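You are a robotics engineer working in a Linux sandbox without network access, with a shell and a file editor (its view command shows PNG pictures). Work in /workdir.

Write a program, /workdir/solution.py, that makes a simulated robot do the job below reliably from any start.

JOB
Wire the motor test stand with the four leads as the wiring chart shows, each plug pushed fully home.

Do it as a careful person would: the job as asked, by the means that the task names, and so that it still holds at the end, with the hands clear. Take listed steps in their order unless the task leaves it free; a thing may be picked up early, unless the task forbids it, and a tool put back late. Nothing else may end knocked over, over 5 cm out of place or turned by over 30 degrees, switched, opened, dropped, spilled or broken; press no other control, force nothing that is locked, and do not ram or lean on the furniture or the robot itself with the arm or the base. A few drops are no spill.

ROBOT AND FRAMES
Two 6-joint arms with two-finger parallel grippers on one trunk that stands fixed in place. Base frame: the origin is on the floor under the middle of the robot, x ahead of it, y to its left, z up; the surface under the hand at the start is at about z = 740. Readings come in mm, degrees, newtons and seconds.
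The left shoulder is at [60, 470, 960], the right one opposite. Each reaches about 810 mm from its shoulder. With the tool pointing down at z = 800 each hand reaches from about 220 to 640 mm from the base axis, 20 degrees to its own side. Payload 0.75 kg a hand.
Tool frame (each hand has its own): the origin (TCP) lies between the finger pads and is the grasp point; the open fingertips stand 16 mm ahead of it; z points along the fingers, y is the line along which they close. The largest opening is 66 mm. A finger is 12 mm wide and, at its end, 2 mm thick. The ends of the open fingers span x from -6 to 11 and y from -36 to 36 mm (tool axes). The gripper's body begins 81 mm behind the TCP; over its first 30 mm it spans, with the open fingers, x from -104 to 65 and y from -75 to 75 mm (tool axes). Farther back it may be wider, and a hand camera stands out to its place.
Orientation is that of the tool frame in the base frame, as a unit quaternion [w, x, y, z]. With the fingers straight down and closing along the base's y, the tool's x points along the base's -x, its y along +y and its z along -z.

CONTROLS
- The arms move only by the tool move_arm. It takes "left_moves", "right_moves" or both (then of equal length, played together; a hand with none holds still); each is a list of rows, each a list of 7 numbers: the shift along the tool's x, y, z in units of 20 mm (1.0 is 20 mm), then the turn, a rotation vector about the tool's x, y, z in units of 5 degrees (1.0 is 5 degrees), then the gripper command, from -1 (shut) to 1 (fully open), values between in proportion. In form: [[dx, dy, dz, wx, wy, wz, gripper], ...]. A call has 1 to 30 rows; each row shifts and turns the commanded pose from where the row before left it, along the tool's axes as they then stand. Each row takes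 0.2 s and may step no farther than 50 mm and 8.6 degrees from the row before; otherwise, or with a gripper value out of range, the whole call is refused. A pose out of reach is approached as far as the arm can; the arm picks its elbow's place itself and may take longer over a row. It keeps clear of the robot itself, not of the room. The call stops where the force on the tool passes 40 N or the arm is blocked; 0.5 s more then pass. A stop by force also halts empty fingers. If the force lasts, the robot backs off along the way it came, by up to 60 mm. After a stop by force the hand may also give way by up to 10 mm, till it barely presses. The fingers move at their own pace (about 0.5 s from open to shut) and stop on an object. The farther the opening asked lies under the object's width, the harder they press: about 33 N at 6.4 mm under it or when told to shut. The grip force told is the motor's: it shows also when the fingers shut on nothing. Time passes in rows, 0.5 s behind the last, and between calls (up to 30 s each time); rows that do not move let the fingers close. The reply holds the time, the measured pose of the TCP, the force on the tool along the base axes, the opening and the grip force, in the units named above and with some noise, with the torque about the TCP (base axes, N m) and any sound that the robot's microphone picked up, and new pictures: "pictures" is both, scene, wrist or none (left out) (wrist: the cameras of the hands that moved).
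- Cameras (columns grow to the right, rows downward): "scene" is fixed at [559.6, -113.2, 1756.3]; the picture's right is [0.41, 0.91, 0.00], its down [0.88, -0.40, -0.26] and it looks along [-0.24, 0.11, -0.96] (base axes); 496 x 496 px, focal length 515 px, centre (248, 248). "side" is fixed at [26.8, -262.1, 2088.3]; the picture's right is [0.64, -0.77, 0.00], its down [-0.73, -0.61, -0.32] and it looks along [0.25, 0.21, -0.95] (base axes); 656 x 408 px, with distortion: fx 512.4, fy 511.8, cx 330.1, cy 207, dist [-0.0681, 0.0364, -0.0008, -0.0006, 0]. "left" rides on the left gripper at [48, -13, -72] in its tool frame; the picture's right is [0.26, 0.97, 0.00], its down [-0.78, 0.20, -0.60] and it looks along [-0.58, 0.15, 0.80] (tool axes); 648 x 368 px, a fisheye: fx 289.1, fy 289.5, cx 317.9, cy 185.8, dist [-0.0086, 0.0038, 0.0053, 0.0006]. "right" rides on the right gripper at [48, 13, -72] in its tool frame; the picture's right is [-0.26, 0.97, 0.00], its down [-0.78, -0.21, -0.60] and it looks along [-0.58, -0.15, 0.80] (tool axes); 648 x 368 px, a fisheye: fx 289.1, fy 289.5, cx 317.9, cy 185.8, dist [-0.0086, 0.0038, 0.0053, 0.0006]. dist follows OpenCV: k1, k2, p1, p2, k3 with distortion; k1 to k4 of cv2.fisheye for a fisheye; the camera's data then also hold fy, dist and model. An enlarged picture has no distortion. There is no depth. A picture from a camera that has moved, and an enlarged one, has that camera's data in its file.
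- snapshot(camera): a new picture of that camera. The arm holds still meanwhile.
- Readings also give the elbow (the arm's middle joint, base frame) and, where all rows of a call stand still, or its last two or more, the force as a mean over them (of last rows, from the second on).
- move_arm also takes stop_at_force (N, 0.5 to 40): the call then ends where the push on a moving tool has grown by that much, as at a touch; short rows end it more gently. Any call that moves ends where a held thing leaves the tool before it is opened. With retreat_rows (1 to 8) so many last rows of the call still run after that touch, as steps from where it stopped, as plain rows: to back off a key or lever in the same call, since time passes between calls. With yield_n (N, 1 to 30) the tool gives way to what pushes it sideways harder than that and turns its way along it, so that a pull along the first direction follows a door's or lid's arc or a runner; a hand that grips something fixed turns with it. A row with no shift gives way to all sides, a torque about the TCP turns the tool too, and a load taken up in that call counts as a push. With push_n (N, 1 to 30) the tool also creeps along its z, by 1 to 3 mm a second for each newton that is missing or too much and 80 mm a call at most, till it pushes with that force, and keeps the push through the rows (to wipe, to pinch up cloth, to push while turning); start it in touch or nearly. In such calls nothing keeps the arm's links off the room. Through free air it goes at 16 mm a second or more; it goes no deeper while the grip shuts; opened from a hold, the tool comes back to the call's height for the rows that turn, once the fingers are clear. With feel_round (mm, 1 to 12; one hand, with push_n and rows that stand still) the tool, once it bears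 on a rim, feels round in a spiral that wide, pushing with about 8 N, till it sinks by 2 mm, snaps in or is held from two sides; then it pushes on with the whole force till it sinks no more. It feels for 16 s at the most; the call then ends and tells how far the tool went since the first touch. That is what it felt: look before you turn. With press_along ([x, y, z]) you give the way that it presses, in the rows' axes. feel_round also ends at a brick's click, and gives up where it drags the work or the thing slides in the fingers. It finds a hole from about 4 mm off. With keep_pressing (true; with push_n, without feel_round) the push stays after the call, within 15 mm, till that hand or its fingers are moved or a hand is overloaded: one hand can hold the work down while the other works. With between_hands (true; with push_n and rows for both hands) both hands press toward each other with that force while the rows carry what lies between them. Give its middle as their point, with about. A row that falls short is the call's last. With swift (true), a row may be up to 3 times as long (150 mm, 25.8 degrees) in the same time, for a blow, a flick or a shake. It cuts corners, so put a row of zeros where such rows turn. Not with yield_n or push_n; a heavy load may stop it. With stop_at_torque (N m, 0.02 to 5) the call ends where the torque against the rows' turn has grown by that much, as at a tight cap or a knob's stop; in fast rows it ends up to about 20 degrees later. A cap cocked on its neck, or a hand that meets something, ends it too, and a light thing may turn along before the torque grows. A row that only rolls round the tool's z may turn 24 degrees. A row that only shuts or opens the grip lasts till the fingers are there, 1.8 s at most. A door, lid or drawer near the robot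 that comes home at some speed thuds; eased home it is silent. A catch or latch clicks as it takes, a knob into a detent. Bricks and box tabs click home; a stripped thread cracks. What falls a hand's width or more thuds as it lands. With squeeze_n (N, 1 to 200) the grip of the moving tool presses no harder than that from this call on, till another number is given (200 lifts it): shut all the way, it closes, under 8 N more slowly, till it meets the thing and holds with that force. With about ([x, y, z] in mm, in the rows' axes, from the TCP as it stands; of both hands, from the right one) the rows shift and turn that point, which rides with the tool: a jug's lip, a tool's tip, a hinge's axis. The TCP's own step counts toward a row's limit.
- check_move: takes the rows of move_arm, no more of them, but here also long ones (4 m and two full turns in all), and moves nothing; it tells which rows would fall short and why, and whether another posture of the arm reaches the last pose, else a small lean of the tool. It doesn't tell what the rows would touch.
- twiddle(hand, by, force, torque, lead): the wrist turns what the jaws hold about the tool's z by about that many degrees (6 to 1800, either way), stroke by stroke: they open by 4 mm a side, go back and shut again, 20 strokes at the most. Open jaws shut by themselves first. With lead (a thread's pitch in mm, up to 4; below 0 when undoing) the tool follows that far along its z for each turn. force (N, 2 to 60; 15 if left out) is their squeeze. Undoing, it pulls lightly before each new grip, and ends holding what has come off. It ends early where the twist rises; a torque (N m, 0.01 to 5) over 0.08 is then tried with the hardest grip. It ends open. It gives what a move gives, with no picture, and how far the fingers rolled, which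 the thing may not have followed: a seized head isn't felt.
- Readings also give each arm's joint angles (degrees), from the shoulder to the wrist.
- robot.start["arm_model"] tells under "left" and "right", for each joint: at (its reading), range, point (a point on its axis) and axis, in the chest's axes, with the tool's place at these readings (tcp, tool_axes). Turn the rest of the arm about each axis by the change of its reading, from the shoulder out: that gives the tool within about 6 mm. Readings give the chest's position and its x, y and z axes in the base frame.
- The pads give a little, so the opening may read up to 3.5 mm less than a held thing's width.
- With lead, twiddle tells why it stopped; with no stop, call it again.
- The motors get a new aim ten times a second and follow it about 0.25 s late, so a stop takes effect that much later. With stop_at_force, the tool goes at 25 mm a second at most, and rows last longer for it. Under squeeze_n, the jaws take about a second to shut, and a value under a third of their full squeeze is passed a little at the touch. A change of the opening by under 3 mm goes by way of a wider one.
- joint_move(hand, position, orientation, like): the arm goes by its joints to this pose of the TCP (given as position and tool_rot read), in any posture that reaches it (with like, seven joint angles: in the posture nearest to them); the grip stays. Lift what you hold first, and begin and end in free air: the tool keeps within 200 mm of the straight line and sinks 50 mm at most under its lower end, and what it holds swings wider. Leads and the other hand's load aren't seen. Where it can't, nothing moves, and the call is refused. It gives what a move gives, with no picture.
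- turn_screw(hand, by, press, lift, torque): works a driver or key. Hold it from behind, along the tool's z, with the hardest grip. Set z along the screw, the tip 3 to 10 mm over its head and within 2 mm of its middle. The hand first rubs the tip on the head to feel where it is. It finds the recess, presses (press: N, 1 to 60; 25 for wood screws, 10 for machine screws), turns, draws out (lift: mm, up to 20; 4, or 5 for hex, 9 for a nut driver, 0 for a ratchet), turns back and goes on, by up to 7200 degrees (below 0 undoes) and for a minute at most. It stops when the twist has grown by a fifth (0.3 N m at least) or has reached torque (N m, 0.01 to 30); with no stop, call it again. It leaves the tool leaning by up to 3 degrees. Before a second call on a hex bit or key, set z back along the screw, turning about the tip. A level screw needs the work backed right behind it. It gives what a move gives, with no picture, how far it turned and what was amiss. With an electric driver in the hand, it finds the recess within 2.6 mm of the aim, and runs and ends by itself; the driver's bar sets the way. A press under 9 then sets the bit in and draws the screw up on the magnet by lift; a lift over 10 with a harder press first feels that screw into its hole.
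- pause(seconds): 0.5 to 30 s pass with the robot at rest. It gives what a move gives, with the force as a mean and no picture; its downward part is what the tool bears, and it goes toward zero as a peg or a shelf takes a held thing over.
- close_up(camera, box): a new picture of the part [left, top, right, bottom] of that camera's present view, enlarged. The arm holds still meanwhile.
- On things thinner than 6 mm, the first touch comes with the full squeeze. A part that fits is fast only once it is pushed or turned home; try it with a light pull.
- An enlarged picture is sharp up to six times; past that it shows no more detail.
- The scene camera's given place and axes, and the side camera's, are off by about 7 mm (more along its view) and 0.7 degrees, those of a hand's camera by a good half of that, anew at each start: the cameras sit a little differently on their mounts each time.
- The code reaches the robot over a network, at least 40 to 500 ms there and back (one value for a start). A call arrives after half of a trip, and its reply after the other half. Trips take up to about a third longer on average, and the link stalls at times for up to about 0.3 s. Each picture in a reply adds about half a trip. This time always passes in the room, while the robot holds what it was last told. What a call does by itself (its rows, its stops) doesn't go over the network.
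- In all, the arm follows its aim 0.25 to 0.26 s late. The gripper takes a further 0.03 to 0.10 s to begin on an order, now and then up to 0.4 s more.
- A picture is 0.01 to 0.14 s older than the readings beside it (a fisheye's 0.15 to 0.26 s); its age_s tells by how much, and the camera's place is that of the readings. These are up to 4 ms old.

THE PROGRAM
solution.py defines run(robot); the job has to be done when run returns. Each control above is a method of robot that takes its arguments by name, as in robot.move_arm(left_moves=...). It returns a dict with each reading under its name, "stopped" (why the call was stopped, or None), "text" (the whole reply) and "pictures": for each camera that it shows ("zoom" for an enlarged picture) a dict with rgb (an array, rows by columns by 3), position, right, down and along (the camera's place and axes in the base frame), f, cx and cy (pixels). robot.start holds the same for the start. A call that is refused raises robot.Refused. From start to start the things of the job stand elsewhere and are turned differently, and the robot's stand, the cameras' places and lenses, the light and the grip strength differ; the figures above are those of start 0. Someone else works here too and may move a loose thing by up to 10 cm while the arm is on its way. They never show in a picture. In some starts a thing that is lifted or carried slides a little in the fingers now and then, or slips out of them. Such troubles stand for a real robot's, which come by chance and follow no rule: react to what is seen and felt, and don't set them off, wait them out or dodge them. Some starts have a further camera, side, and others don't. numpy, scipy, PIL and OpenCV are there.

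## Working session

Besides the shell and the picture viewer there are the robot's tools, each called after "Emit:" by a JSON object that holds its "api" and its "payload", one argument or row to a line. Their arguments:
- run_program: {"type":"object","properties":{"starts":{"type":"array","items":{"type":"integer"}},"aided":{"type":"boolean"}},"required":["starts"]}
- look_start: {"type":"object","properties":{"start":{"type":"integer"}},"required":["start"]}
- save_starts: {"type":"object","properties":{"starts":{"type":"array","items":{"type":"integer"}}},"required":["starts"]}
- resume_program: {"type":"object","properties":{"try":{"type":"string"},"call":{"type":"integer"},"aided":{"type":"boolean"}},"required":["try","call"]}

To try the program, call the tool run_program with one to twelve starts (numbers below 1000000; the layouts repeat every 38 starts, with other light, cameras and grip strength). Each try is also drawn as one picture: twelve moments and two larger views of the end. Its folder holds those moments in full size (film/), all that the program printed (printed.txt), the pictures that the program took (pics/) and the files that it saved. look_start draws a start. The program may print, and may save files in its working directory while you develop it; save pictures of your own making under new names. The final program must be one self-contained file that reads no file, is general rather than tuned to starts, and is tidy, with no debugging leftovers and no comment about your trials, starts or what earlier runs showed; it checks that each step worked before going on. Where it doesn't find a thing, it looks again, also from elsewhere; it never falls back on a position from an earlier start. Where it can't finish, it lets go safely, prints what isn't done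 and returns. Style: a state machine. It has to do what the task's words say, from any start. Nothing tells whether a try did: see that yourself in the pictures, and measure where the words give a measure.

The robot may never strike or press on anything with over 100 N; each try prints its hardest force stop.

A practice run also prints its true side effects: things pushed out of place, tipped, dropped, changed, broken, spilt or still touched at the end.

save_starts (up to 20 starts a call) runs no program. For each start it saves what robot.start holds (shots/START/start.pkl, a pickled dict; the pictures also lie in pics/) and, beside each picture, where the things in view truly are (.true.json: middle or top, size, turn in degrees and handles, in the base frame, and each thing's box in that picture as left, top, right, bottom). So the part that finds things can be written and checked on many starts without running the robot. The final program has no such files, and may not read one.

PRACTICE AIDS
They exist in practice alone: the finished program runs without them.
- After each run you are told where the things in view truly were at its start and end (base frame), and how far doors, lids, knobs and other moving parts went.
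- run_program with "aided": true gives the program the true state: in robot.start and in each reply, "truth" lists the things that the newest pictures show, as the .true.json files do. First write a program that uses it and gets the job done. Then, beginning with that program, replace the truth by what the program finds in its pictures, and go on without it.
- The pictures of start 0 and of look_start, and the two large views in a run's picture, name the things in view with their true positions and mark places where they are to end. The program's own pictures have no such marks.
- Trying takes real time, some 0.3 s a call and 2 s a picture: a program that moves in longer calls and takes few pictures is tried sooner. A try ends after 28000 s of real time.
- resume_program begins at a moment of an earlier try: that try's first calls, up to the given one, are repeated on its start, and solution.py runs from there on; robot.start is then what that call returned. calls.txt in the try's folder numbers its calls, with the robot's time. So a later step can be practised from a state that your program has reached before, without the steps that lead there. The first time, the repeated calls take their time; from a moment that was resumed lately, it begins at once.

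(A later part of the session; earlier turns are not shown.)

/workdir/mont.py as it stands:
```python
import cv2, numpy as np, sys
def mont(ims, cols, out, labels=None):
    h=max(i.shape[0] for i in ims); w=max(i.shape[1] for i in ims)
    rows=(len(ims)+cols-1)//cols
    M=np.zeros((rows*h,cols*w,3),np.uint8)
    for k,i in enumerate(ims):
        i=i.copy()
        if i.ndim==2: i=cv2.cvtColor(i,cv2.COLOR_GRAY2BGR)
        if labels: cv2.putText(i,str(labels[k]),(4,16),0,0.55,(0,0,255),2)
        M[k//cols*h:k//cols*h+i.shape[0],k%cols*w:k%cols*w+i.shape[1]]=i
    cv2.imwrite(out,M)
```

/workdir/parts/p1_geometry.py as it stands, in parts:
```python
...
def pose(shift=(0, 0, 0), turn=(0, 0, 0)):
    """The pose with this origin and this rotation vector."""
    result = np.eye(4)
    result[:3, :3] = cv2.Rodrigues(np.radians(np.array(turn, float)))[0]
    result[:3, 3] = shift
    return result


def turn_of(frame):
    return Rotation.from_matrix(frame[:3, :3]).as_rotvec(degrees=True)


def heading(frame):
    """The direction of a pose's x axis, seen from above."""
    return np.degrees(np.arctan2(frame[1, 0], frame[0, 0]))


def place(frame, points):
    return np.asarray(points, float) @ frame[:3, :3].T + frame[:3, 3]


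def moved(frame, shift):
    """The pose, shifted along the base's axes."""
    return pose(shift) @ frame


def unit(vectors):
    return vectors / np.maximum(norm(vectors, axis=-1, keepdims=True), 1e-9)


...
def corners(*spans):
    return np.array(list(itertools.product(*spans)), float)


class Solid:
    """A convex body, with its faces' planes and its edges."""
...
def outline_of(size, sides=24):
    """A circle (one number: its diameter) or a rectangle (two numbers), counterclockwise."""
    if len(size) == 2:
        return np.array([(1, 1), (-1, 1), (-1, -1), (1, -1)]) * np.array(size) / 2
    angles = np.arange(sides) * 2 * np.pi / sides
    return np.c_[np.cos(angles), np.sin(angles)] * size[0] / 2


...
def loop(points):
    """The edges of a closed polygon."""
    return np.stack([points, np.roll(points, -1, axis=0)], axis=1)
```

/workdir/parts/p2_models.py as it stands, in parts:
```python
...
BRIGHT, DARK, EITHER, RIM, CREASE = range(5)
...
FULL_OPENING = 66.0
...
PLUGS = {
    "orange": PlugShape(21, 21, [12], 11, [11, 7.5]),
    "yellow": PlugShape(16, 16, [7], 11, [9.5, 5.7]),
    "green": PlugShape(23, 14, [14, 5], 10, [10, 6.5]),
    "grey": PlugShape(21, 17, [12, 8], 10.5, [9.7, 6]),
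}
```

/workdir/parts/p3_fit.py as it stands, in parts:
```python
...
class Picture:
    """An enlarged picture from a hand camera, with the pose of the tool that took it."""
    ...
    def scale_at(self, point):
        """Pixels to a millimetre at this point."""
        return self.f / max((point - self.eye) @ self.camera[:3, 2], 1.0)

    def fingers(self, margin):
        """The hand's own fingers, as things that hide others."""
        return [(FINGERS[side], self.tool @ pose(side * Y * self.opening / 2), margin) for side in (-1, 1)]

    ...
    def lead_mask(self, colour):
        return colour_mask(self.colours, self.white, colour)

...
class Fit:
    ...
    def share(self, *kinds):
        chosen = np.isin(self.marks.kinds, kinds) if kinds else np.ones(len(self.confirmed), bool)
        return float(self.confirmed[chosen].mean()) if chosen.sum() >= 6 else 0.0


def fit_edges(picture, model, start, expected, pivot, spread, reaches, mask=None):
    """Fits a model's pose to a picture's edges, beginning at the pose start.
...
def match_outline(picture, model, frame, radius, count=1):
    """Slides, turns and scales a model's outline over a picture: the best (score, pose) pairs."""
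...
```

```bash
cd /workdir; cat >> parts/p2_models.py <<'E'


class DeviceShape:
    """A device. Its origin is the middle of its face at the sockets' height, and x points inward."""

    SOCKET_HEIGHT, TOP = 34.0, 30.4

    def __init__(self, width, name_width, sockets, front_labels):
        self.width, self.sockets = width, sockets
        self.solid = Solid(corners((0, 110), (-width / 2, width / 2), (-self.SOCKET_HEIGHT, self.TOP)))
        half = width / 2 - 4
        self.foot = np.array([[(0, -half, -33), (0, half, -33)]])
        self.groups = [(self.on_face(PLUGS[colour].tip_size + 0.95, y, 0), DARK) for colour, y in sockets.items()]
        self.groups += [(np.concatenate([self.on_face([46, 10], y, 21.1) for y in sockets.values()]), front_labels)]
        labels = [self.on_top([10.1, 46], 11.25, y) for y in sockets.values()] + [self.on_top([15.1, name_width], 32.3, 0)]
        self.groups += [(np.concatenate(labels), BRIGHT)]
        self.groups += [(np.array([[(x, -half, z), (x, half, z)] for x, z in ((0, 27.25), (2.9, self.TOP))]), EITHER)]

    @staticmethod
    def on_face(size, y, z):
        shape = outline_of(size, 16)[::-1] + (y, z)
        return loop(np.c_[np.zeros(len(shape)), shape])

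    def on_top(self, size, x, y):
        return loop(np.c_[outline_of(size) + (x, y), np.full(4, self.TOP)])

    def edges(self, picture, frame, reach, screens=()):
        screens = [*screens, *picture.fingers(1.0)]
        groups = self.groups + [(self.foot, DARK)] * (reach > 10)
        return [(edges, kind, screens) for edges, kind in groups]


DEVICES = {
    "servo drive": DeviceShape(254, 120, {"orange": -90, "yellow": -30, "green": 30, "grey": 90}, BRIGHT),
    "motor block": DeviceShape(200, 120, {"green": -60, "yellow": 0, "orange": 60}, EITHER),
    "jog box": DeviceShape(90, 76, {"grey": 0}, EITHER),
}
E
cat > parts/p5_arm.py <<'E'
# ---------------------------------------------------------------------------- arms

DOWN = pose(turn=180 * Y)
DEAD_BAND = np.array([0.22, 0.6, 0.4, 0.05, 0.05, 0.22])
"""How far friction lets each joint trail its command."""


def reading_pose(reply, side):
    w, x, y, z = reply[f"{side}_tool_rot"]
    return pose(reply[f"{side}_position"], Rotation.from_quat([x, y, z, w]).as_rotvec(degrees=True))


def camera_pose(data):
    axes = np.array([data["right"], data["down"], data["along"]]).T
    return pose(data["position"], Rotation.from_matrix(axes).as_rotvec(degrees=True))


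def tool_pose(position, yaw=0.0, tilt=0.0):
    """A hand that points down, leaning its fingers by tilt toward the direction yaw."""
    return pose(position, yaw * Z) @ pose(turn=-tilt * Y) @ DOWN


def between(start, end, step, turn_step):
    """The poses along the straight way from start to end, without the first."""
    shift, turn = end[:3, 3] - start[:3, 3], turn_of(inv(start) @ end)
    count = int(max(1, np.ceil(norm(shift) / step), np.ceil(norm(turn) / turn_step)))
    return [moved(start @ pose(turn=turn * k / count), shift * k / count) for k in range(1, count + 1)]


class Chain:
    """An arm's six joints, and the way from their angles to the tool's pose and back."""

    USED = [0, 1, 3, 4, 5, 6]

    def __init__(self, start, side):
        model, chest = start["arm_model"][side], np.array(start["chest position"])
        self.home, self.limits = np.array(model["at"])[self.USED], np.array(model["range"])[self.USED]
        self.points, self.axes = np.array(model["point"])[self.USED] + chest, unit(np.array(model["axis"])[self.USED])
        self.tool = pose(model["tcp"] + chest, Rotation.from_matrix(np.array(model["tool_axes"]).T).as_rotvec(degrees=True))

    def forward(self, joints):
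        """The tool's pose, and how it changes with each joint."""
        turns = Rotation.from_rotvec(self.axes * (joints - self.home)[:, None], degrees=True).as_matrix()
        frame, axes, points = np.eye(4), np.empty((6, 3)), np.empty((6, 3))
        for k, (turn, point) in enumerate(zip(turns, self.points)):
            axes[k], points[k] = frame[:3, :3] @ self.axes[k], frame[:3, :3] @ point + frame[:3, 3]
            frame[:3, :3] = frame[:3, :3] @ turn
            frame[:3, 3] = points[k] - frame[:3, :3] @ point
        frame = frame @ self.tool
        return frame, np.r_[np.radians(np.cross(axes, frame[:3, 3] - points)).T, axes.T]

    def solve(self, target, joints):
        """The joint angles near these that give the pose, or None."""
        for _ in range(25):
            frame, rates = self.forward(joints)
            error = np.r_[target[:3, 3] - frame[:3, 3], turn_of(target @ inv(frame))]
            if np.abs(error).max() < 0.01:
                return joints
            step = np.linalg.solve(rates.T @ rates + 1e-3 * np.eye(6), rates.T @ error)
            joints = joints + step * min(1, 20 / np.abs(step).max())
        return None


class Hand:
    """One arm with its gripper and camera."""

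    def __init__(self, robot, side):
        self.robot, self.side, self.sign = robot, side, 1 if side == "left" else -1
        self.chain, self.lens = Chain(robot.start, side), robot.start["pictures"][side]
        self.read(robot.start)
        self.mount = self.given_mount = inv(self.tool) @ camera_pose(self.lens)
        self.lead, self.grip, self.white = np.zeros(6), 1.0, np.full(3, 170.0)

    def read(self, reply):
        self.reply, self.tool = reply, reading_pose(reply, self.side)
        self.joints = self.chain.solve(self.tool, np.array(reply[f"{self.side}_joint angles"])[Chain.USED])
        self.opening, self.force = reply[f"{self.side}_gripper_width"], np.array(reply[f"{self.side}_contact_force"])

    def send(self, rows, **options):
        for first in range(0, len(rows), 30):
            self.read(self.robot.move_arm(**{f"{self.side}_moves": rows[first:first + 30]}, **options))
            note(self, options)  # dev
            if self.reply["stopped"]:
                return False
        return True

    def row(self, start, end):
        step = inv(start) @ end
        return [float(each) for each in (*(step[:3, 3] / 20), *(turn_of(step) / 5), self.grip)]

    def move(self, *targets, step=28, **options):
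        """Takes the tool through these poses, leading each joint by its dead band."""
        joints, at, rows = self.joints, self.tool, []
        command = self.chain.forward(joints + self.lead)[0]
        for target in targets:
            for waypoint in between(at, target, step, 6.5):
                following = self.chain.solve(waypoint, joints)
                self.lead = np.where(np.abs(following - joints) > 0.03, DEAD_BAND * np.sign(following - joints), self.lead)
                aim = self.chain.forward(following + self.lead)[0]
                rows.append(self.row(command, aim))
                joints, command = following, aim
            at = target
        self.wanted = at  # dev
        return self.send(rows, **options)

    def open_to(self, opening, **options):
        self.grip = 2 * opening / FULL_OPENING - 1
        return self.send([[0.0] * 6 + [self.grip]], **options)

    def look(self, centre, radius):
        """An enlarged picture of what lies within the radius of this point."""
        middle = place(inv(self.tool @ self.mount), centre)
        rim = middle + np.c_[outline_of([2 * radius], 12), np.zeros(12)]
        angle = np.arctan2(norm(rim[:, :2], axis=1), rim[:, 2])
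        pixels = unit(rim[:, :2]) * angle[:, None] * self.lens["f"] + (self.lens["cx"], self.lens["cy"])
        size = np.array(self.lens["rgb"].shape[1::-1])
        return self.enlarge([*np.clip(pixels.min(axis=0), 0, size - 40), *np.clip(pixels.max(axis=0), 40, size)])

    def enlarge(self, box):
        data = self.robot.close_up(camera=self.side, box=[int(each) for each in box])["pictures"]["zoom"]
        picture = Picture(data, camera_pose(data) @ inv(self.given_mount), self.mount, self.opening, self.white)
        keep(self, data, picture)  # dev
        return picture

    def find_fingers(self):
        """Finds where the camera truly sits on the hand, from the outline of the open fingers."""
        picture = self.look(place(self.tool, 5 * Z), 55)
        starts = match_outline(picture, finger_edges, picture.tool, 110, 3)
        fits = [fit_edges(picture, finger_edges, start, picture.tool, picture.camera, [5, 5, 5, 0.4, 0.4, 0.4], [16, 9, 5, 4])
                for _, start in starts]
        fit = max(fits, key=Fit.share)
        show(picture, fit, "fingers")  # dev
        if fit.share() > 0.6:
            self.mount = inv(fit.frame) @ picture.camera
        return fit.share() > 0.6
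E
cat > parts/dev.py <<'E'
import pickle, time, os
np.set_printoptions(precision=2, suppress=True, linewidth=170)
LOG, MOVES, SHOWN = [], [], [0]
def keep(hand, data, picture):
    picture.index = len(LOG)
    LOG.append(dict(jpg=cv2.imencode('.png', data['rgb'])[1], f=data['f'], cx=data['cx'], cy=data['cy'], tool=picture.tool, mount=hand.mount, w=hand.opening, white=hand.white, side=hand.side, q=hand.joints, t=hand.reply['clock'], fits=[]))
def note(hand, options):
    r = hand.reply
    err = hand.tool[:3, 3] - hand.wanted[:3, 3] if hasattr(hand, 'wanted') else 0
    MOVES.append(dict(side=hand.side, q=hand.joints, lead=hand.lead.copy(), F=hand.force, M=np.array(r[hand.side + '_torque']), t=r['clock'], truth=r.get('truth')))
    extra = [l for l in r['text'].split('\n') if not l.startswith(('left_', 'right_', 'clock', 'chest', 'left ', 'right ')) or ' hand ' in l]
    print(f"   {r['clock']:.1f} {hand.side[0]} at", hand.tool[:3, 3], 'err', err, 'F', hand.force, 'w', hand.opening, 'g', r[hand.side + '_grip_force'], options or '', r['stopped'] or '', extra or '')
def show(picture, fits, tag):
    fits = fits if isinstance(fits, list) else [fits]
    im = (255 * (picture.rgb[..., ::-1] / 255) ** .8).astype(np.uint8).copy()
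    for fit in fits:
        if fit is None: continue
        LOG[picture.index]['fits'].append((tag, fit.frame, fit.share()))
        for p, c in zip(fit.marks.pixels, fit.confirmed):
            cv2.circle(im, (int(p[0] * 16), int(p[1] * 16)), 20, (0, 255, 0) if c > .5 else (0, 0, 255), -1, cv2.LINE_AA, 4)
        print(f'  [{picture.index}] {tag}: share {fit.share():.2f} n {len(fit.confirmed)} cost {fit.cost:.1f}', fit.frame[:3, 3], 'hd %.1f' % heading(fit.frame), turn_of(pose(turn=-heading(fit.frame) * Z) @ fit.frame)[:2])
    os.makedirs('o', exist_ok=True); cv2.imwrite(f'o/{picture.index:03d}_{tag.replace(" ", "_")}.jpg', im)
def save():
    pickle.dump((LOG, MOVES), open('log.pkl', 'wb'))
E
cat > mk.sh <<'E'
#!/bin/bash
# mk.sh exp.py : development build
cd /workdir; python - "$@" <<'P'
import sys,glob
parts=[open(f).read() for f in sorted(glob.glob('parts/p[0-9]*.py'))]
s='\n\n'.join(parts)+'\n\n'+open('parts/dev.py').read()
for f in sys.argv[1:]: s+='\n\n'+open(f).read()
s+='\n_run=run\ndef run(robot):\n    try: _run(robot)\n    finally: save()\n'
open('solution.py','w').write(s)
P
E
chmod +x mk.sh
cat > e1.py <<'E'
def fit_plug(pic,col,T0,wide=True,spread=[20,20,20,5,5,15]):
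    S=PLUGS[col]; m=pic.lead_mask(col); best=None
    st=[T0]
    if wide:
        dt=cv2.distanceTransform(np.pad((m>.5).astype(np.uint8),1),cv2.DIST_L2,5)[1:-1,1:-1]; v,u=np.nonzero(dt>.85*dt.max())
        r=unit(pic.camera[:3,:3]@np.r_[(np.array([u.mean(),v.mean()])-pic.centre)/pic.f,1]); c=place(T0,-17*X); p=pic.eye+r*((c-pic.eye)@r)
        st=[moved(T0@pose(dx*X),p-c+dz*r) for dx in(-6,0,6) for dz in(-10,0,10)]
    for T in st:
        f=fit_edges(pic,S.edges,T,T0,T0@pose(-17*X),spread,[40,25,16,9,5],m)
        if best is None or (f.confirmed-.3).sum()>(best.confirmed-.3).sum(): best=f
    return best
def fit_dev(pic,name,T0,screens=(),rad=25):
    model=partial(DEVICES[name].edges,screens=screens)
    cand=match_outline(pic,model,T0,rad*pic.scale_at(T0[:3,3]),3) if rad else [(0,T0)]
    return max((fit_edges(pic,model,f,T0,pic.tool,[20,20,20,4,4,4],[16,9,6,4]) for s,f in cand),key=lambda f:(f.confirmed-.3).sum())
def run(robot):
    A=Hand(robot,'left'); B=Hand(robot,'right')
    B.move(tool_pose([330,-330,1000])); A.move(tool_pose([330,330,960],0,-10))
    A.find_fingers(); print(A.mount[:3,3]-A.given_mount[:3,3])
    pic=A.look(np.array([300,330,740]),120); A.white=np.median(pic.rgb.reshape(-1,3),0); print(A.white)
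    col='grey'; S=PLUGS[col]; t=[t for t in robot.start['truth'] if t['name']=='grey plug'][0]
    P=pose(t['centre'],(t['yaw']+90)*Z)@pose(11.5*X); tilt=25
    grasp=lambda P,up=0:P@pose([-17,0,2-S.height/2+up])@tool_pose([0,0,0],0,tilt)@pose(-Z*(16+5*np.tan(np.radians(tilt))))
    A.open_to(45)
    A.move(moved(grasp(P),100*Z),moved(grasp(P),45*Z))
    for up in(45,25,0):
        pic=A.look(place(P,-17*X),45); f=fit_plug(pic,col,P,up==45); show(pic,f,'plug'); P=f.frame
        A.move(grasp(P,up))
    pic=A.look(place(P,-17*X),45); f=fit_plug(pic,col,P,False); show(pic,f,'plug'); P=f.frame
    A.open_to(0)
    pic=A.look(place(P,-17*X),45); f=fit_plug(pic,col,P,False); show(pic,f,'plug'); H=inv(pic.tool)@f.frame; print('held',H[:3,3],turn_of(inv(H)@inv(grasp(np.eye(4)))))
    A.move(moved(A.tool,60*Z))
    pic=A.look(place(A.tool@H,-17*X),35); f=fit_plug(pic,col,pic.tool@H,False); show(pic,f,'plug'); H=inv(pic.tool)@f.frame; print('held',H[:3,3],turn_of(inv(H)@inv(grasp(np.eye(4)))))
    D=pose([483,321,774])
    A.move(moved(D@pose(-50*X)@inv(H),30*Z))
    for gap,up in((35,10),(20,0),(14,0),(14,0),(14,0)):
        pic=A.look(place(A.tool@H,0*X),55); f=fit_plug(pic,col,pic.tool@H,False); H=inv(pic.tool)@f.frame; print('held',H[:3,3],turn_of(inv(H)@inv(grasp(np.eye(4)))))
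        g=fit_dev(pic,'jog box',D,S.screens(f.frame,1.5)); D=g.frame; show(pic,[f,g],'both'); rel=inv(D)@f.frame; print('REL',rel[:3,3],turn_of(rel))
        A.move(D@pose([-gap,0,up])@inv(H))
    pic=A.look(place(A.tool@H,0*X),55); f=fit_plug(pic,col,pic.tool@H,False); H=inv(pic.tool)@f.frame
    g=fit_dev(pic,'jog box',D,S.screens(f.frame,1.5)); D=g.frame; show(pic,[f,g],'both'); rel=inv(D)@f.frame; print('REL',rel[:3,3],turn_of(rel))
    for k in range(2):
        A.send([[0.]*6+[-1.]]*5,push_n=15,feel_round=4,press_along=[float(x) for x in H[:3,0]]); print(A.reply['text'])
        pic=A.look(place(A.tool@H,0*X),55); f=fit_plug(pic,col,pic.tool@H,False); H=inv(pic.tool)@f.frame; print('held',H[:3,3],turn_of(inv(H)@inv(grasp(np.eye(4)))))
        g=fit_dev(pic,'jog box',D,S.screens(f.frame,1.5)); D=g.frame; show(pic,[f,g],'both'); rel=inv(D)@f.frame; print('REL',rel[:3,3],turn_of(rel))
    A.open_to(40); A.move(A.tool@pose(-60*Z))
    pic=A.look(place(D,-10*X),55); f=fit_plug(pic,col,D,False); g=fit_dev(pic,'jog box',D,S.screens(f.frame,1.5)); D=g.frame; show(pic,[f,g],'both'); rel=inv(D)@f.frame; print('REL',rel[:3,3],turn_of(rel))
E
./mk.sh e1.py
cat > ov.py <<'E'
import sys,glob,cv2
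from mont import mont
run=sys.argv[1]; a=int(sys.argv[2]) if len(sys.argv)>2 else 0; b=int(sys.argv[3]) if len(sys.argv)>3 else 9999; size=int(sys.argv[4]) if len(sys.argv)>4 else 380
d=sorted(glob.glob(f'/workdir/runs/{run}*'))[-1]
fs=[f for f in sorted(glob.glob(d+'/o/*.jpg')) if a<=int(f.split('/')[-1].split('_')[0])<=b and (len(sys.argv)<6 or sys.argv[5] in f)]
mont([cv2.resize(cv2.imread(f),(size,size),interpolation=cv2.INTER_AREA) for f in fs],min(len(fs),1600//size),'/workdir/v/a.png',[f.split('/')[-1][:-4] for f in fs]); print(d,len(fs))
E
```

```text
(no output)
```

Emit:
{"api": "run_program", "payload": {
  "starts": [0],
  "aided": true
}}

```text
start 0: the program ran to its end; ended at 73 s after 36 calls; force stops 0; side effects: none; picture: runs/010_start0/film.png
truly, at the start (base frame, mm): orange lead middle [419.0, -125.0, 745.0]; orange plug middle [414.0, 78.0, 750.0], turned 1.0 degrees; orange plug middle [420.0, -328.0, 750.0], turned -179.0 degrees; grey lead middle [350.0, 179.0, 744.0]; grey plug middle [418.0, 349.0, 748.0], turned -23.0 degrees; grey plug middle [272.0, 15.0, 748.0], turned 150.0 degrees; yellow lead middle [307.0, -104.0, 743.0]; yellow plug middle [401.0, 129.0, 748.0], turned -31.0 degrees; yellow plug middle [237.0, -347.0, 748.0], turned 164.0 degrees; green lead middle [311.0, -19.0, 744.0]; green plug middle [281.0, 292.0, 747.0], turned 4.0 degrees; green plug middle [323.0, -330.0, 747.0], turned 175.0 degrees; wiring chart middle [736.0, -4.0, 873.0], turned -90.0 degrees
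truly, at the end (base frame, mm): orange lead middle [419.0, -125.0, 745.0]; orange plug middle [414.0, 78.0, 750.0], turned 1.0 degrees; orange plug middle [420.0, -328.0, 750.0], turned -179.0 degrees; grey lead middle [328.0, 224.0, 746.0]; grey plug middle [457.0, 323.0, 748.0], turned -83.0 degrees; grey plug middle [279.0, 54.0, 748.0], turned 173.0 degrees; yellow lead middle [307.0, -104.0, 743.0]; yellow plug middle [401.0, 129.0, 748.0], turned -31.0 degrees; yellow plug middle [237.0, -347.0, 748.0], turned 164.0 degrees; green lead middle [311.0, -19.0, 744.0]; green plug middle [281.0, 292.0, 747.0], turned 4.0 degrees; green plug middle [323.0, -330.0, 747.0], turned 175.0 degrees; wiring chart middle [736.0, -4.0, 873.0], turned -90.0 degrees
0.03, -0.01, -0.05]
right_gripper_width: 66.0
right_grip_force: 0.0
right_joint angles: [26.8, -9.6, 0.0, 112.4, 0.6, 77.0, 26.8]
right_elbow: [67.9, -465.9, 1266.0]
left joints allow a turn about the tool's z of: [210.0, -140.0]
the left tool went since the first touch: [2.7, -1.1, -1.4]
chest position: [-0.2, 0.0, 959.9]
chest axes: [[1.0, 0.0, 0.0002], [0.0, 1.0, 0.0], [-0.0002, 0.0, 1.0]]
held [-18.83   0.23  14.68] [ 1.22  8.32 -0.13]
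  [14] both: share 0.79 n 223 cost 1.3 [474.37 313.75 777.03] hd -6.0 [ 2.08 -0.43]
  [14] both: share 1.00 n 210 cost 0.0 [484.48 319.06 775.87] hd -1.9 [1.5  0.54]
REL [-9.94 -5.61  1.21] [ 0.58 -1.09 -4.11]
   68.8 l at [453.9 315.2 788.5] err [ 8.55 -5.15  3.78] F [-29.    9.3  -1.5] w 19.5 g 32.6 {'push_n': 15, 'feel_round': 4, 'press_along': [-0.9578833178811155, 0.0038384507189687007, 0.28713205258406954]}  ['the left tool went since the first touch: [1.6, -0.6, 3.1]']
clock: 68.8
left_position: [453.9, 315.2, 788.5]
left_tool_rot: [0.135, 0.04, 0.99, 0.023]
left_contact_force: [-29.0, 9.3, -1.5]
left_mean force: [-22.95, 2.0, -4.43]
left_torque: [-0.14, 0.19, 0.17]
left_gripper_width: 19.5
left_grip_force: 32.6
left_joint angles: [25.5, 24.9, 0.0, 114.1, -17.8, 29.0, 35.5]
left_elbow: [222.9, 392.1, 1207.1]
right_position: [328.5, -332.1, 1000.0]
right_tool_rot: [0.0, 0.002, 1.0, 0.006]
right_contact_force: [0.5, -0.1, -0.7]
right_mean force: [0.85, 0.77, -0.2]
right_torque: [0.0, -0.01, -0.04]
right_gripper_width: 66.0
right_grip_force: 0.0
right_joint angles: [26.8, -9.7, 0.0, 112.4, 0.6, 77.0, 26.8]
right_elbow: [67.3, -466.0, 1266.1]
left joints allow a turn about the tool's z of: [210.0, -140.0]
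the left tool went since the first touch: [1.6, -0.6, 3.1]
chest position: [-0.5, 0.1, 959.9]
chest axes: [[1.0, 0.0, 0.0005], [0.0, 1.0, -0.0002], [-0.0005, 0.0002, 1.0]]
held [-17.7    0.19  13.59] [ 1.21 11.18  0.21]
  [15] both: share 0.79 n 222 cost 0.3 [474.58 314.35 780.35] hd -4.4 [ 2.1  -1.57]
  [15] both: share 1.00 n 195 cost 0.0 [484.37 319.18 775.93] hd -1.6 [1.51 0.65]
REL [-9.7  -4.99  4.44] [ 0.57 -2.3  -2.68]
   70.8 l at [472.2 308.9 799.6] err [ 26.85 -11.45  14.88] F [-8.   0.8 -6.5] w 40.2 g 0.1   
   72.2 l at [465.8 308.9 865.1] err [13.18  0.75  8.79] F [ 8.9 -5.3 -3.2] w 40.5 g 0.0   
  [16] both: share 0.14 n 248 cost 1.6 [496.5  325.38 756.48] hd -2.3 [3.38 0.64]
  [16] both: share 0.96 n 407 cost 0.0 [482.81 322.59 776.98] hd -1.3 [1.66 0.89]
REL [ 13.94   2.51 -20.37] [ 1.74 -0.3  -1.01]
```

```bash
cd /workdir; grep -v -E '^(left_|right_|clock|chest)' runs/010_start0/printed.txt; python ov.py 010 0 99 400
```

```text
   2.3 r at [ 330.4 -329.7  999.6] err [ 0.4  0.3 -0.4] F [7.4 5.1 1.8] w 66.0 g 0.0   
   4.7 l at [327.1 329.2 959.4] err [-2.9 -0.8 -0.6] F [ 8.1 -4.2  0.3] w 66.0 g 0.0   
  [0] fingers: share 0.95 n 114 cost 0.5 [326.25 329.09 957.07] hd 179.8 [-178.72   -0.09]
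[ 0.14  0.11 -2.9 ]
[159. 161. 144.]
   7.1 l at [325.8 329.1 959.7] err [-4.2 -0.9 -0.3] F [ 4.  -3.6 -1. ] w 45.0 g 0.1   
   10.7 l at [415.4 337.9 804. ] err [2.58 1.09 0.89] F [ 1.9 -0.6  3.2] w 45.0 g 0.1   
  [2] plug: share 0.65 n 248 cost 0.4 [426.84 366.1  750.31] hd 65.6 [ 1.21 -1.91]
   12.4 l at [417.7 341.6 802.1] err [ 0.79  0.18 -2.45] F [0.3 0.  2.7] w 45.0 g 0.0   
  [3] plug: share 0.25 n 247 cost 4.5 [426.25 367.09 748.26] hd 68.7 [6.18 7.42]
   14.1 l at [422.5 346.1 787.2] err [-0.   -0.96  1.13] F [-9.2  4.4  2.1] w 45.0 g 0.0   
  [4] plug: share 0.76 n 300 cost 4.5 [425.45 364.94 750.28] hd 65.2 [ 0.43 -1.37]
   15.9 l at [415.5 341.7 759.9] err [ 0.45 -0.52  0.1 ] F [ 1.  -2.3  7.2] w 45.3 g 0.2   
  [5] plug: share 0.85 n 268 cost 0.0 [427.47 364.14 751.34] hd 65.4 [ 0.83 -1.4 ]
   18.2 l at [413.7 341.7 759.6] err [-1.35 -0.52 -0.2 ] F [-0.9 -0.1  6.3] w 19.8 g 32.8   
  [6] plug: share 0.85 n 216 cost 0.4 [423.43 365.51 753.82] hd 67.9 [ 0.7  -4.52]
held [-20.07   1.12  17.2 ] [-0.02  2.81 -2.75]
   20.1 l at [414.7 341.3 818.3] err [ 1.  -0.4 -1.3] F [-0.4  0.2 -5.7] w 19.8 g 32.9   
  [7] plug: share 0.77 n 294 cost 0.0 [424.21 365.22 812.4 ] hd 67.8 [ 0.05 -4.37]
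held [-20.19   1.09  17.3 ] [ 0.01  2.86 -2.66]
   23.6 l at [408.  323.2 814.1] err [0.24 2.12 1.68] F [ 7.  -5.3 -5.6] w 19.8 g 32.9   
held [-20.07   1.1   17.15] [-0.02  2.87 -2.77]
  [8] both: share 0.81 n 211 cost 0.0 [432.72 323.32 806.28] hd 0.5 [0.14 0.23]
  [8] both: share 1.00 n 169 cost 0.3 [483.65 319.26 776.12] hd -1.6 [1.6  0.42]
REL [-51.23   3.49  29.71] [-1.47 -0.16  2.1 ]
   25.4 l at [420.9 320.8 793.7] err [-2.82  0.29 -1.18] F [-6.8  3.1  3.7] w 19.8 g 33.0   
held [-20.05   1.11  17.12] [-0.12  2.86 -2.78]
  [9] both: share 0.74 n 211 cost 0.0 [446.35 320.55 784.25] hd -1.4 [1.71 0.71]
  [9] both: share 0.91 n 223 cost 0.0 [485.01 319.19 775.56] hd -1.4 [1.71 0.25]
REL [-38.72   0.69   8.5 ] [ 0.01  0.46 -0.03]
   27.1 l at [439.8 320.2 783.6] err [-0.21  0.05 -0.47] F [-7.7  2.8  2.8] w 19.8 g 33.3   
held [-20.11   1.13  17.18] [-0.03  2.92 -2.75]
  [10] both: share 0.72 n 211 cost 0.0 [465.75 319.19 775.31] hd -1.6 [1.56 0.36]
  [10] both: share 0.89 n 233 cost 0.0 [485.   318.9  776.17] hd -1.3 [1.68 0.26]
REL [-19.25  -0.17  -0.94] [-0.12  0.1  -0.3 ]
   28.9 l at [446.7 318.6 785.3] err [ 0.78 -1.03  0.59] F [-8.3  2.5  1.6] w 19.8 g 33.1   
held [-20.12   1.1   17.18] [-0.05  2.93 -2.67]
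  [11] both: share 0.73 n 211 cost 0.0 [471.77 318.19 776.56] hd -1.9 [1.55 0.26]
  [11] both: share 0.96 n 211 cost 0.0 [484.63 318.82 775.81] hd -1.4 [1.73 0.37]
REL [-12.84  -0.93   0.69] [-0.18 -0.12 -0.43]
   30.6 l at [447.4 321.3 785. ] err [1.84 1.66 0.57] F [ 3.3 -0.3  1.9] w 19.8 g 32.8   
held [-20.13   1.07  17.18] [-0.    2.95 -2.6 ]
  [12] both: share 0.72 n 210 cost 0.0 [472.05 321.19 776.43] hd -1.0 [1.85 0.13]
  [12] both: share 0.95 n 215 cost 0.0 [484.42 319.48 776.1 ] hd -1.5 [1.66 0.37]
REL [-12.41   1.38   0.22] [ 0.19 -0.23  0.56]
   32.3 l at [444.8 320.1 784.2] err [-0.55 -0.25 -0.52] F [ 8.4 -3.7 -6.2] w 19.8 g 33.1   
  [13] both: share 0.73 n 210 cost 0.0 [469.55 319.41 775.6 ] hd -1.5 [1.49 0.51]
  [13] both: share 0.94 n 228 cost 0.0 [484.84 319.09 775.85] hd -1.3 [1.73 0.29]
REL [-15.29  -0.03  -0.33] [-0.24  0.21 -0.21]
   51.0 l at [452.2 315.5 785.2] err [ 6.85 -4.85  0.48] F [-27.7   3.7  -4.2] w 19.5 g 33.2 {'push_n': 15, 'feel_round': 4, 'press_along': [-0.9259802056773108, 0.04434013101118079, 0.3749594797784339]}  ['the left tool went since the first touch: [2.7, -1.1, -1.4]']
left joints allow a turn about the tool's z of: [210.0, -140.0]
the left tool went since the first touch: [2.7, -1.1, -1.4]
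held [-18.83   0.23  14.68] [ 1.22  8.32 -0.13]
  [14] both: share 0.79 n 223 cost 1.3 [474.37 313.75 777.03] hd -6.0 [ 2.08 -0.43]
  [14] both: share 1.00 n 210 cost 0.0 [484.48 319.06 775.87] hd -1.9 [1.5  0.54]
REL [-9.94 -5.61  1.21] [ 0.58 -1.09 -4.11]
   68.8 l at [453.9 315.2 788.5] err [ 8.55 -5.15  3.78] F [-29.    9.3  -1.5] w 19.5 g 32.6 {'push_n': 15, 'feel_round': 4, 'press_along': [-0.9578833178811155, 0.0038384507189687007, 0.28713205258406954]}  ['the left tool went since the first touch: [1.6, -0.6, 3.1]']
left joints allow a turn about the tool's z of: [210.0, -140.0]
the left tool went since the first touch: [1.6, -0.6, 3.1]
held [-17.7    0.19  13.59] [ 1.21 11.18  0.21]
  [15] both: share 0.79 n 222 cost 0.3 [474.58 314.35 780.35] hd -4.4 [ 2.1  -1.57]
  [15] both: share 1.00 n 195 cost 0.0 [484.37 319.18 775.93] hd -1.6 [1.51 0.65]
REL [-9.7  -4.99  4.44] [ 0.57 -2.3  -2.68]
   70.8 l at [472.2 308.9 799.6] err [ 26.85 -11.45  14.88] F [-8.   0.8 -6.5] w 40.2 g 0.1   
   72.2 l at [465.8 308.9 865.1] err [13.18  0.75  8.79] F [ 8.9 -5.3 -3.2] w 40.5 g 0.0   
  [16] both: share 0.14 n 248 cost 1.6 [496.5  325.38 756.48] hd -2.3 [3.38 0.64]
  [16] both: share 0.96 n 407 cost 0.0 [482.81 322.59 776.98] hd -1.3 [1.66 0.89]
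REL [ 13.94   2.51 -20.37] [ 1.74 -0.3  -1.01]
/workdir/runs/010_start0 16
```

View /workdir/v/a.png

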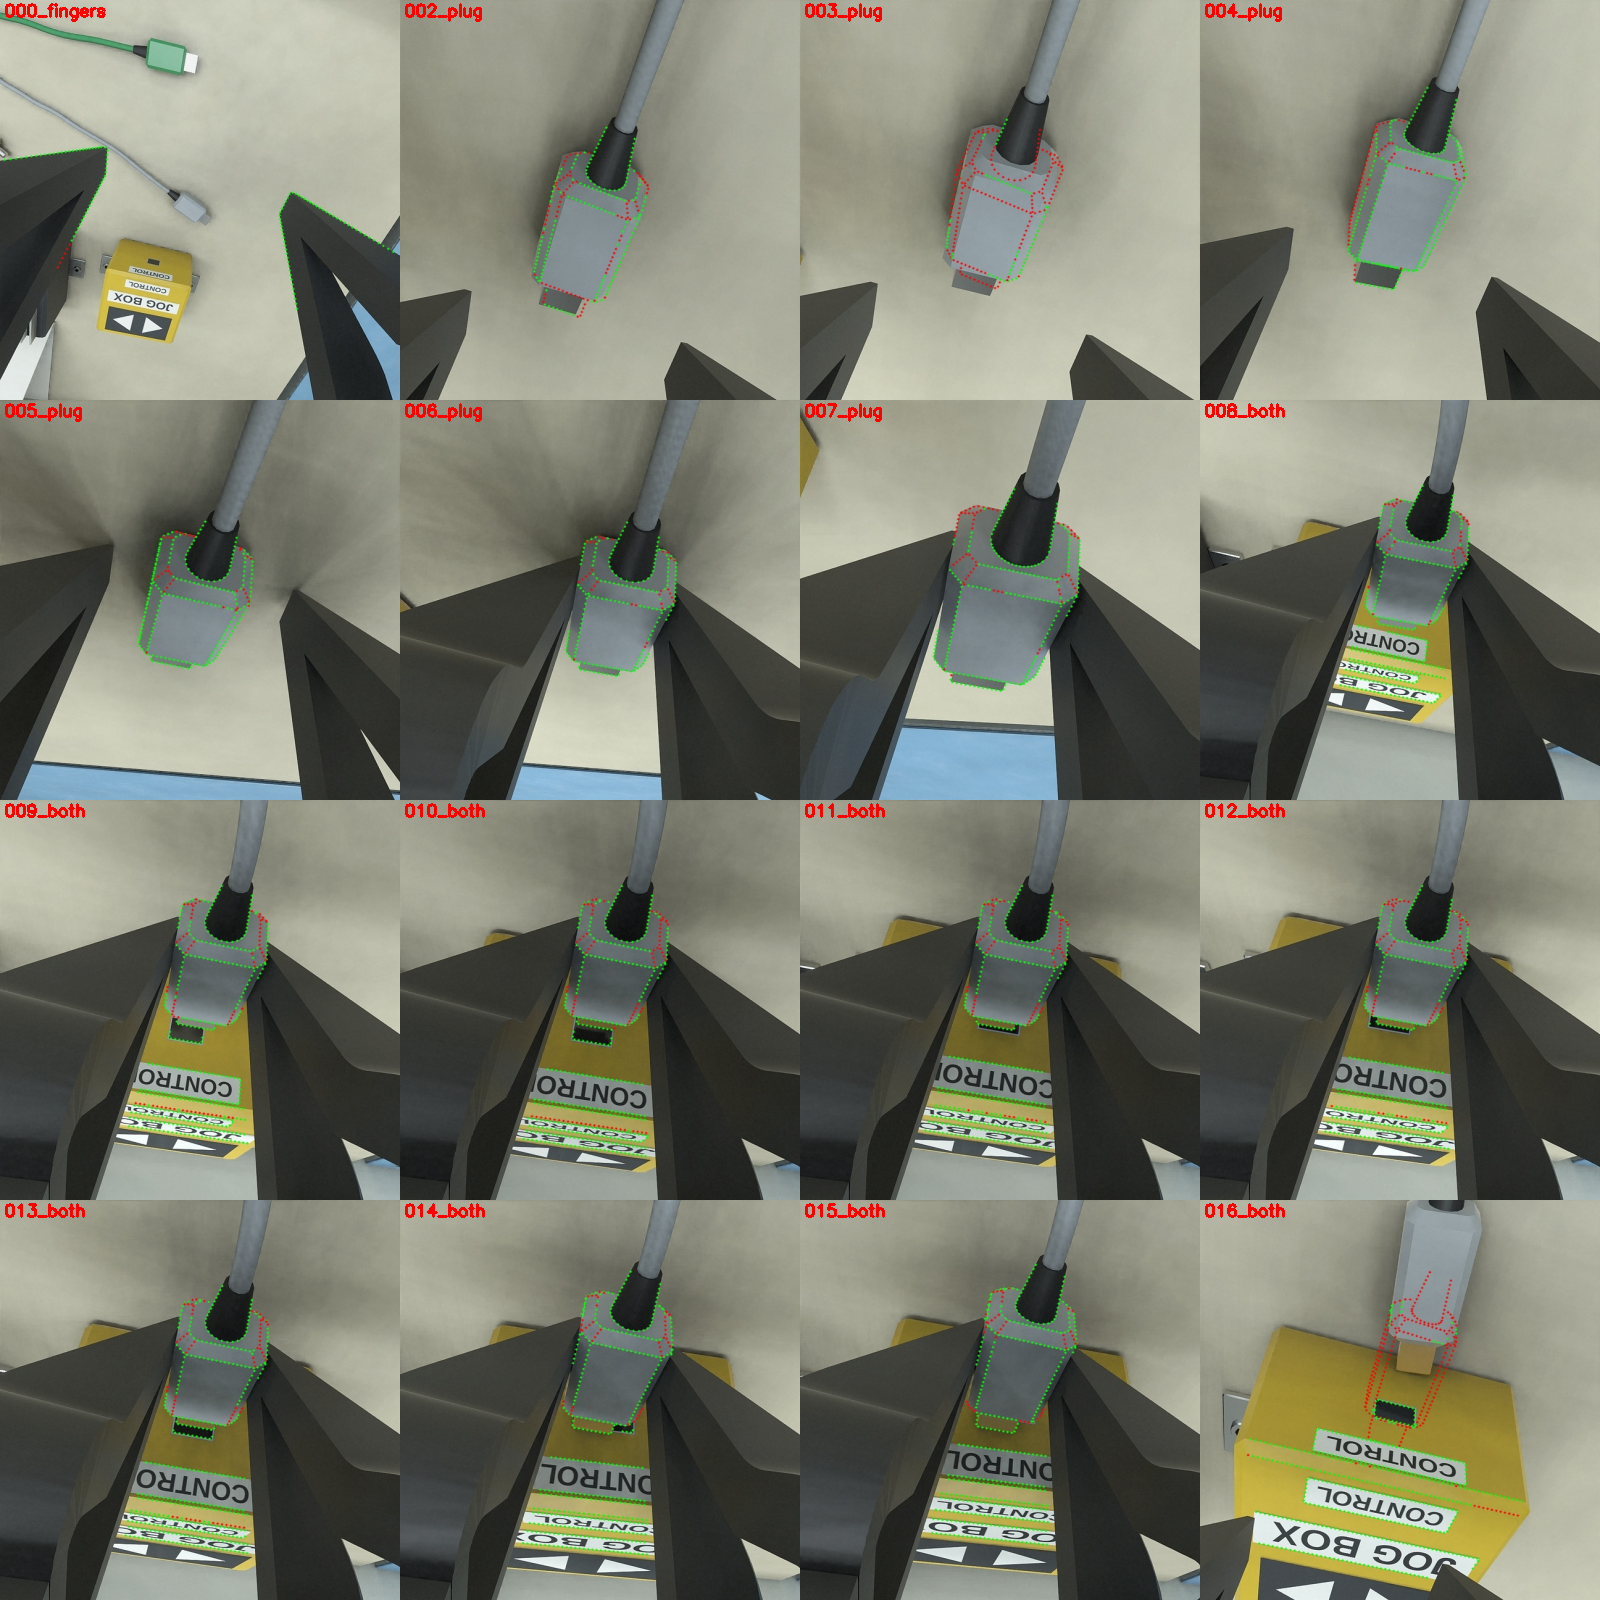

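```bash
cd /workdir; cat > e2.py <<'E'
def run(robot):
    A=Hand(robot,'left'); B=Hand(robot,'right'); rng=np.random.default_rng(0); D=[]
    for H in (A,B):
        cmd=H.tool.copy(); q=H.joints.copy()
        def raw(T,hold=0):
            nonlocal cmd,q
            rows=[]
            for w in between(cmd,T,28,6.5): rows.append(H.row(cmd,w)); cmd=w; q=H.chain.solve(w,q)
            rows+=[[0.]*6+[1.]]*hold
            H.send(rows); r=H.reply
            D.append(dict(side=H.side,qc=q.copy(),q=H.joints.copy(),F=H.force,Fm=r.get(H.side+'_mean force'),M=np.array(r[H.side+'_torque']),J=H.chain.forward(H.joints)[1],t=r['clock']))
        if H is A: B.move(tool_pose([330,-330,1000]))
        else: cmd=H.chain.forward(H.joints+H.lead)[0]
        for c in ([440,320*H.sign,860],[440,40*H.sign,860]):
            raw(tool_pose(c,0,25)); q0=q.copy(); d=np.zeros(6)
            for k in range(36):
                if k%6==0: s=rng.choice([-1,1],6)
                d+=s*np.array([.2,.4,.3,.2,.2,.2])*rng.uniform(.3,1.5,6)
                raw(H.chain.forward(q0+d)[0],3*(k%2))
        raw(tool_pose([330,330*H.sign,1000]))
    pickle.dump(D,open('d.pkl','wb'))
E
./mk.sh e2.py
```

```text
(no output)
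```

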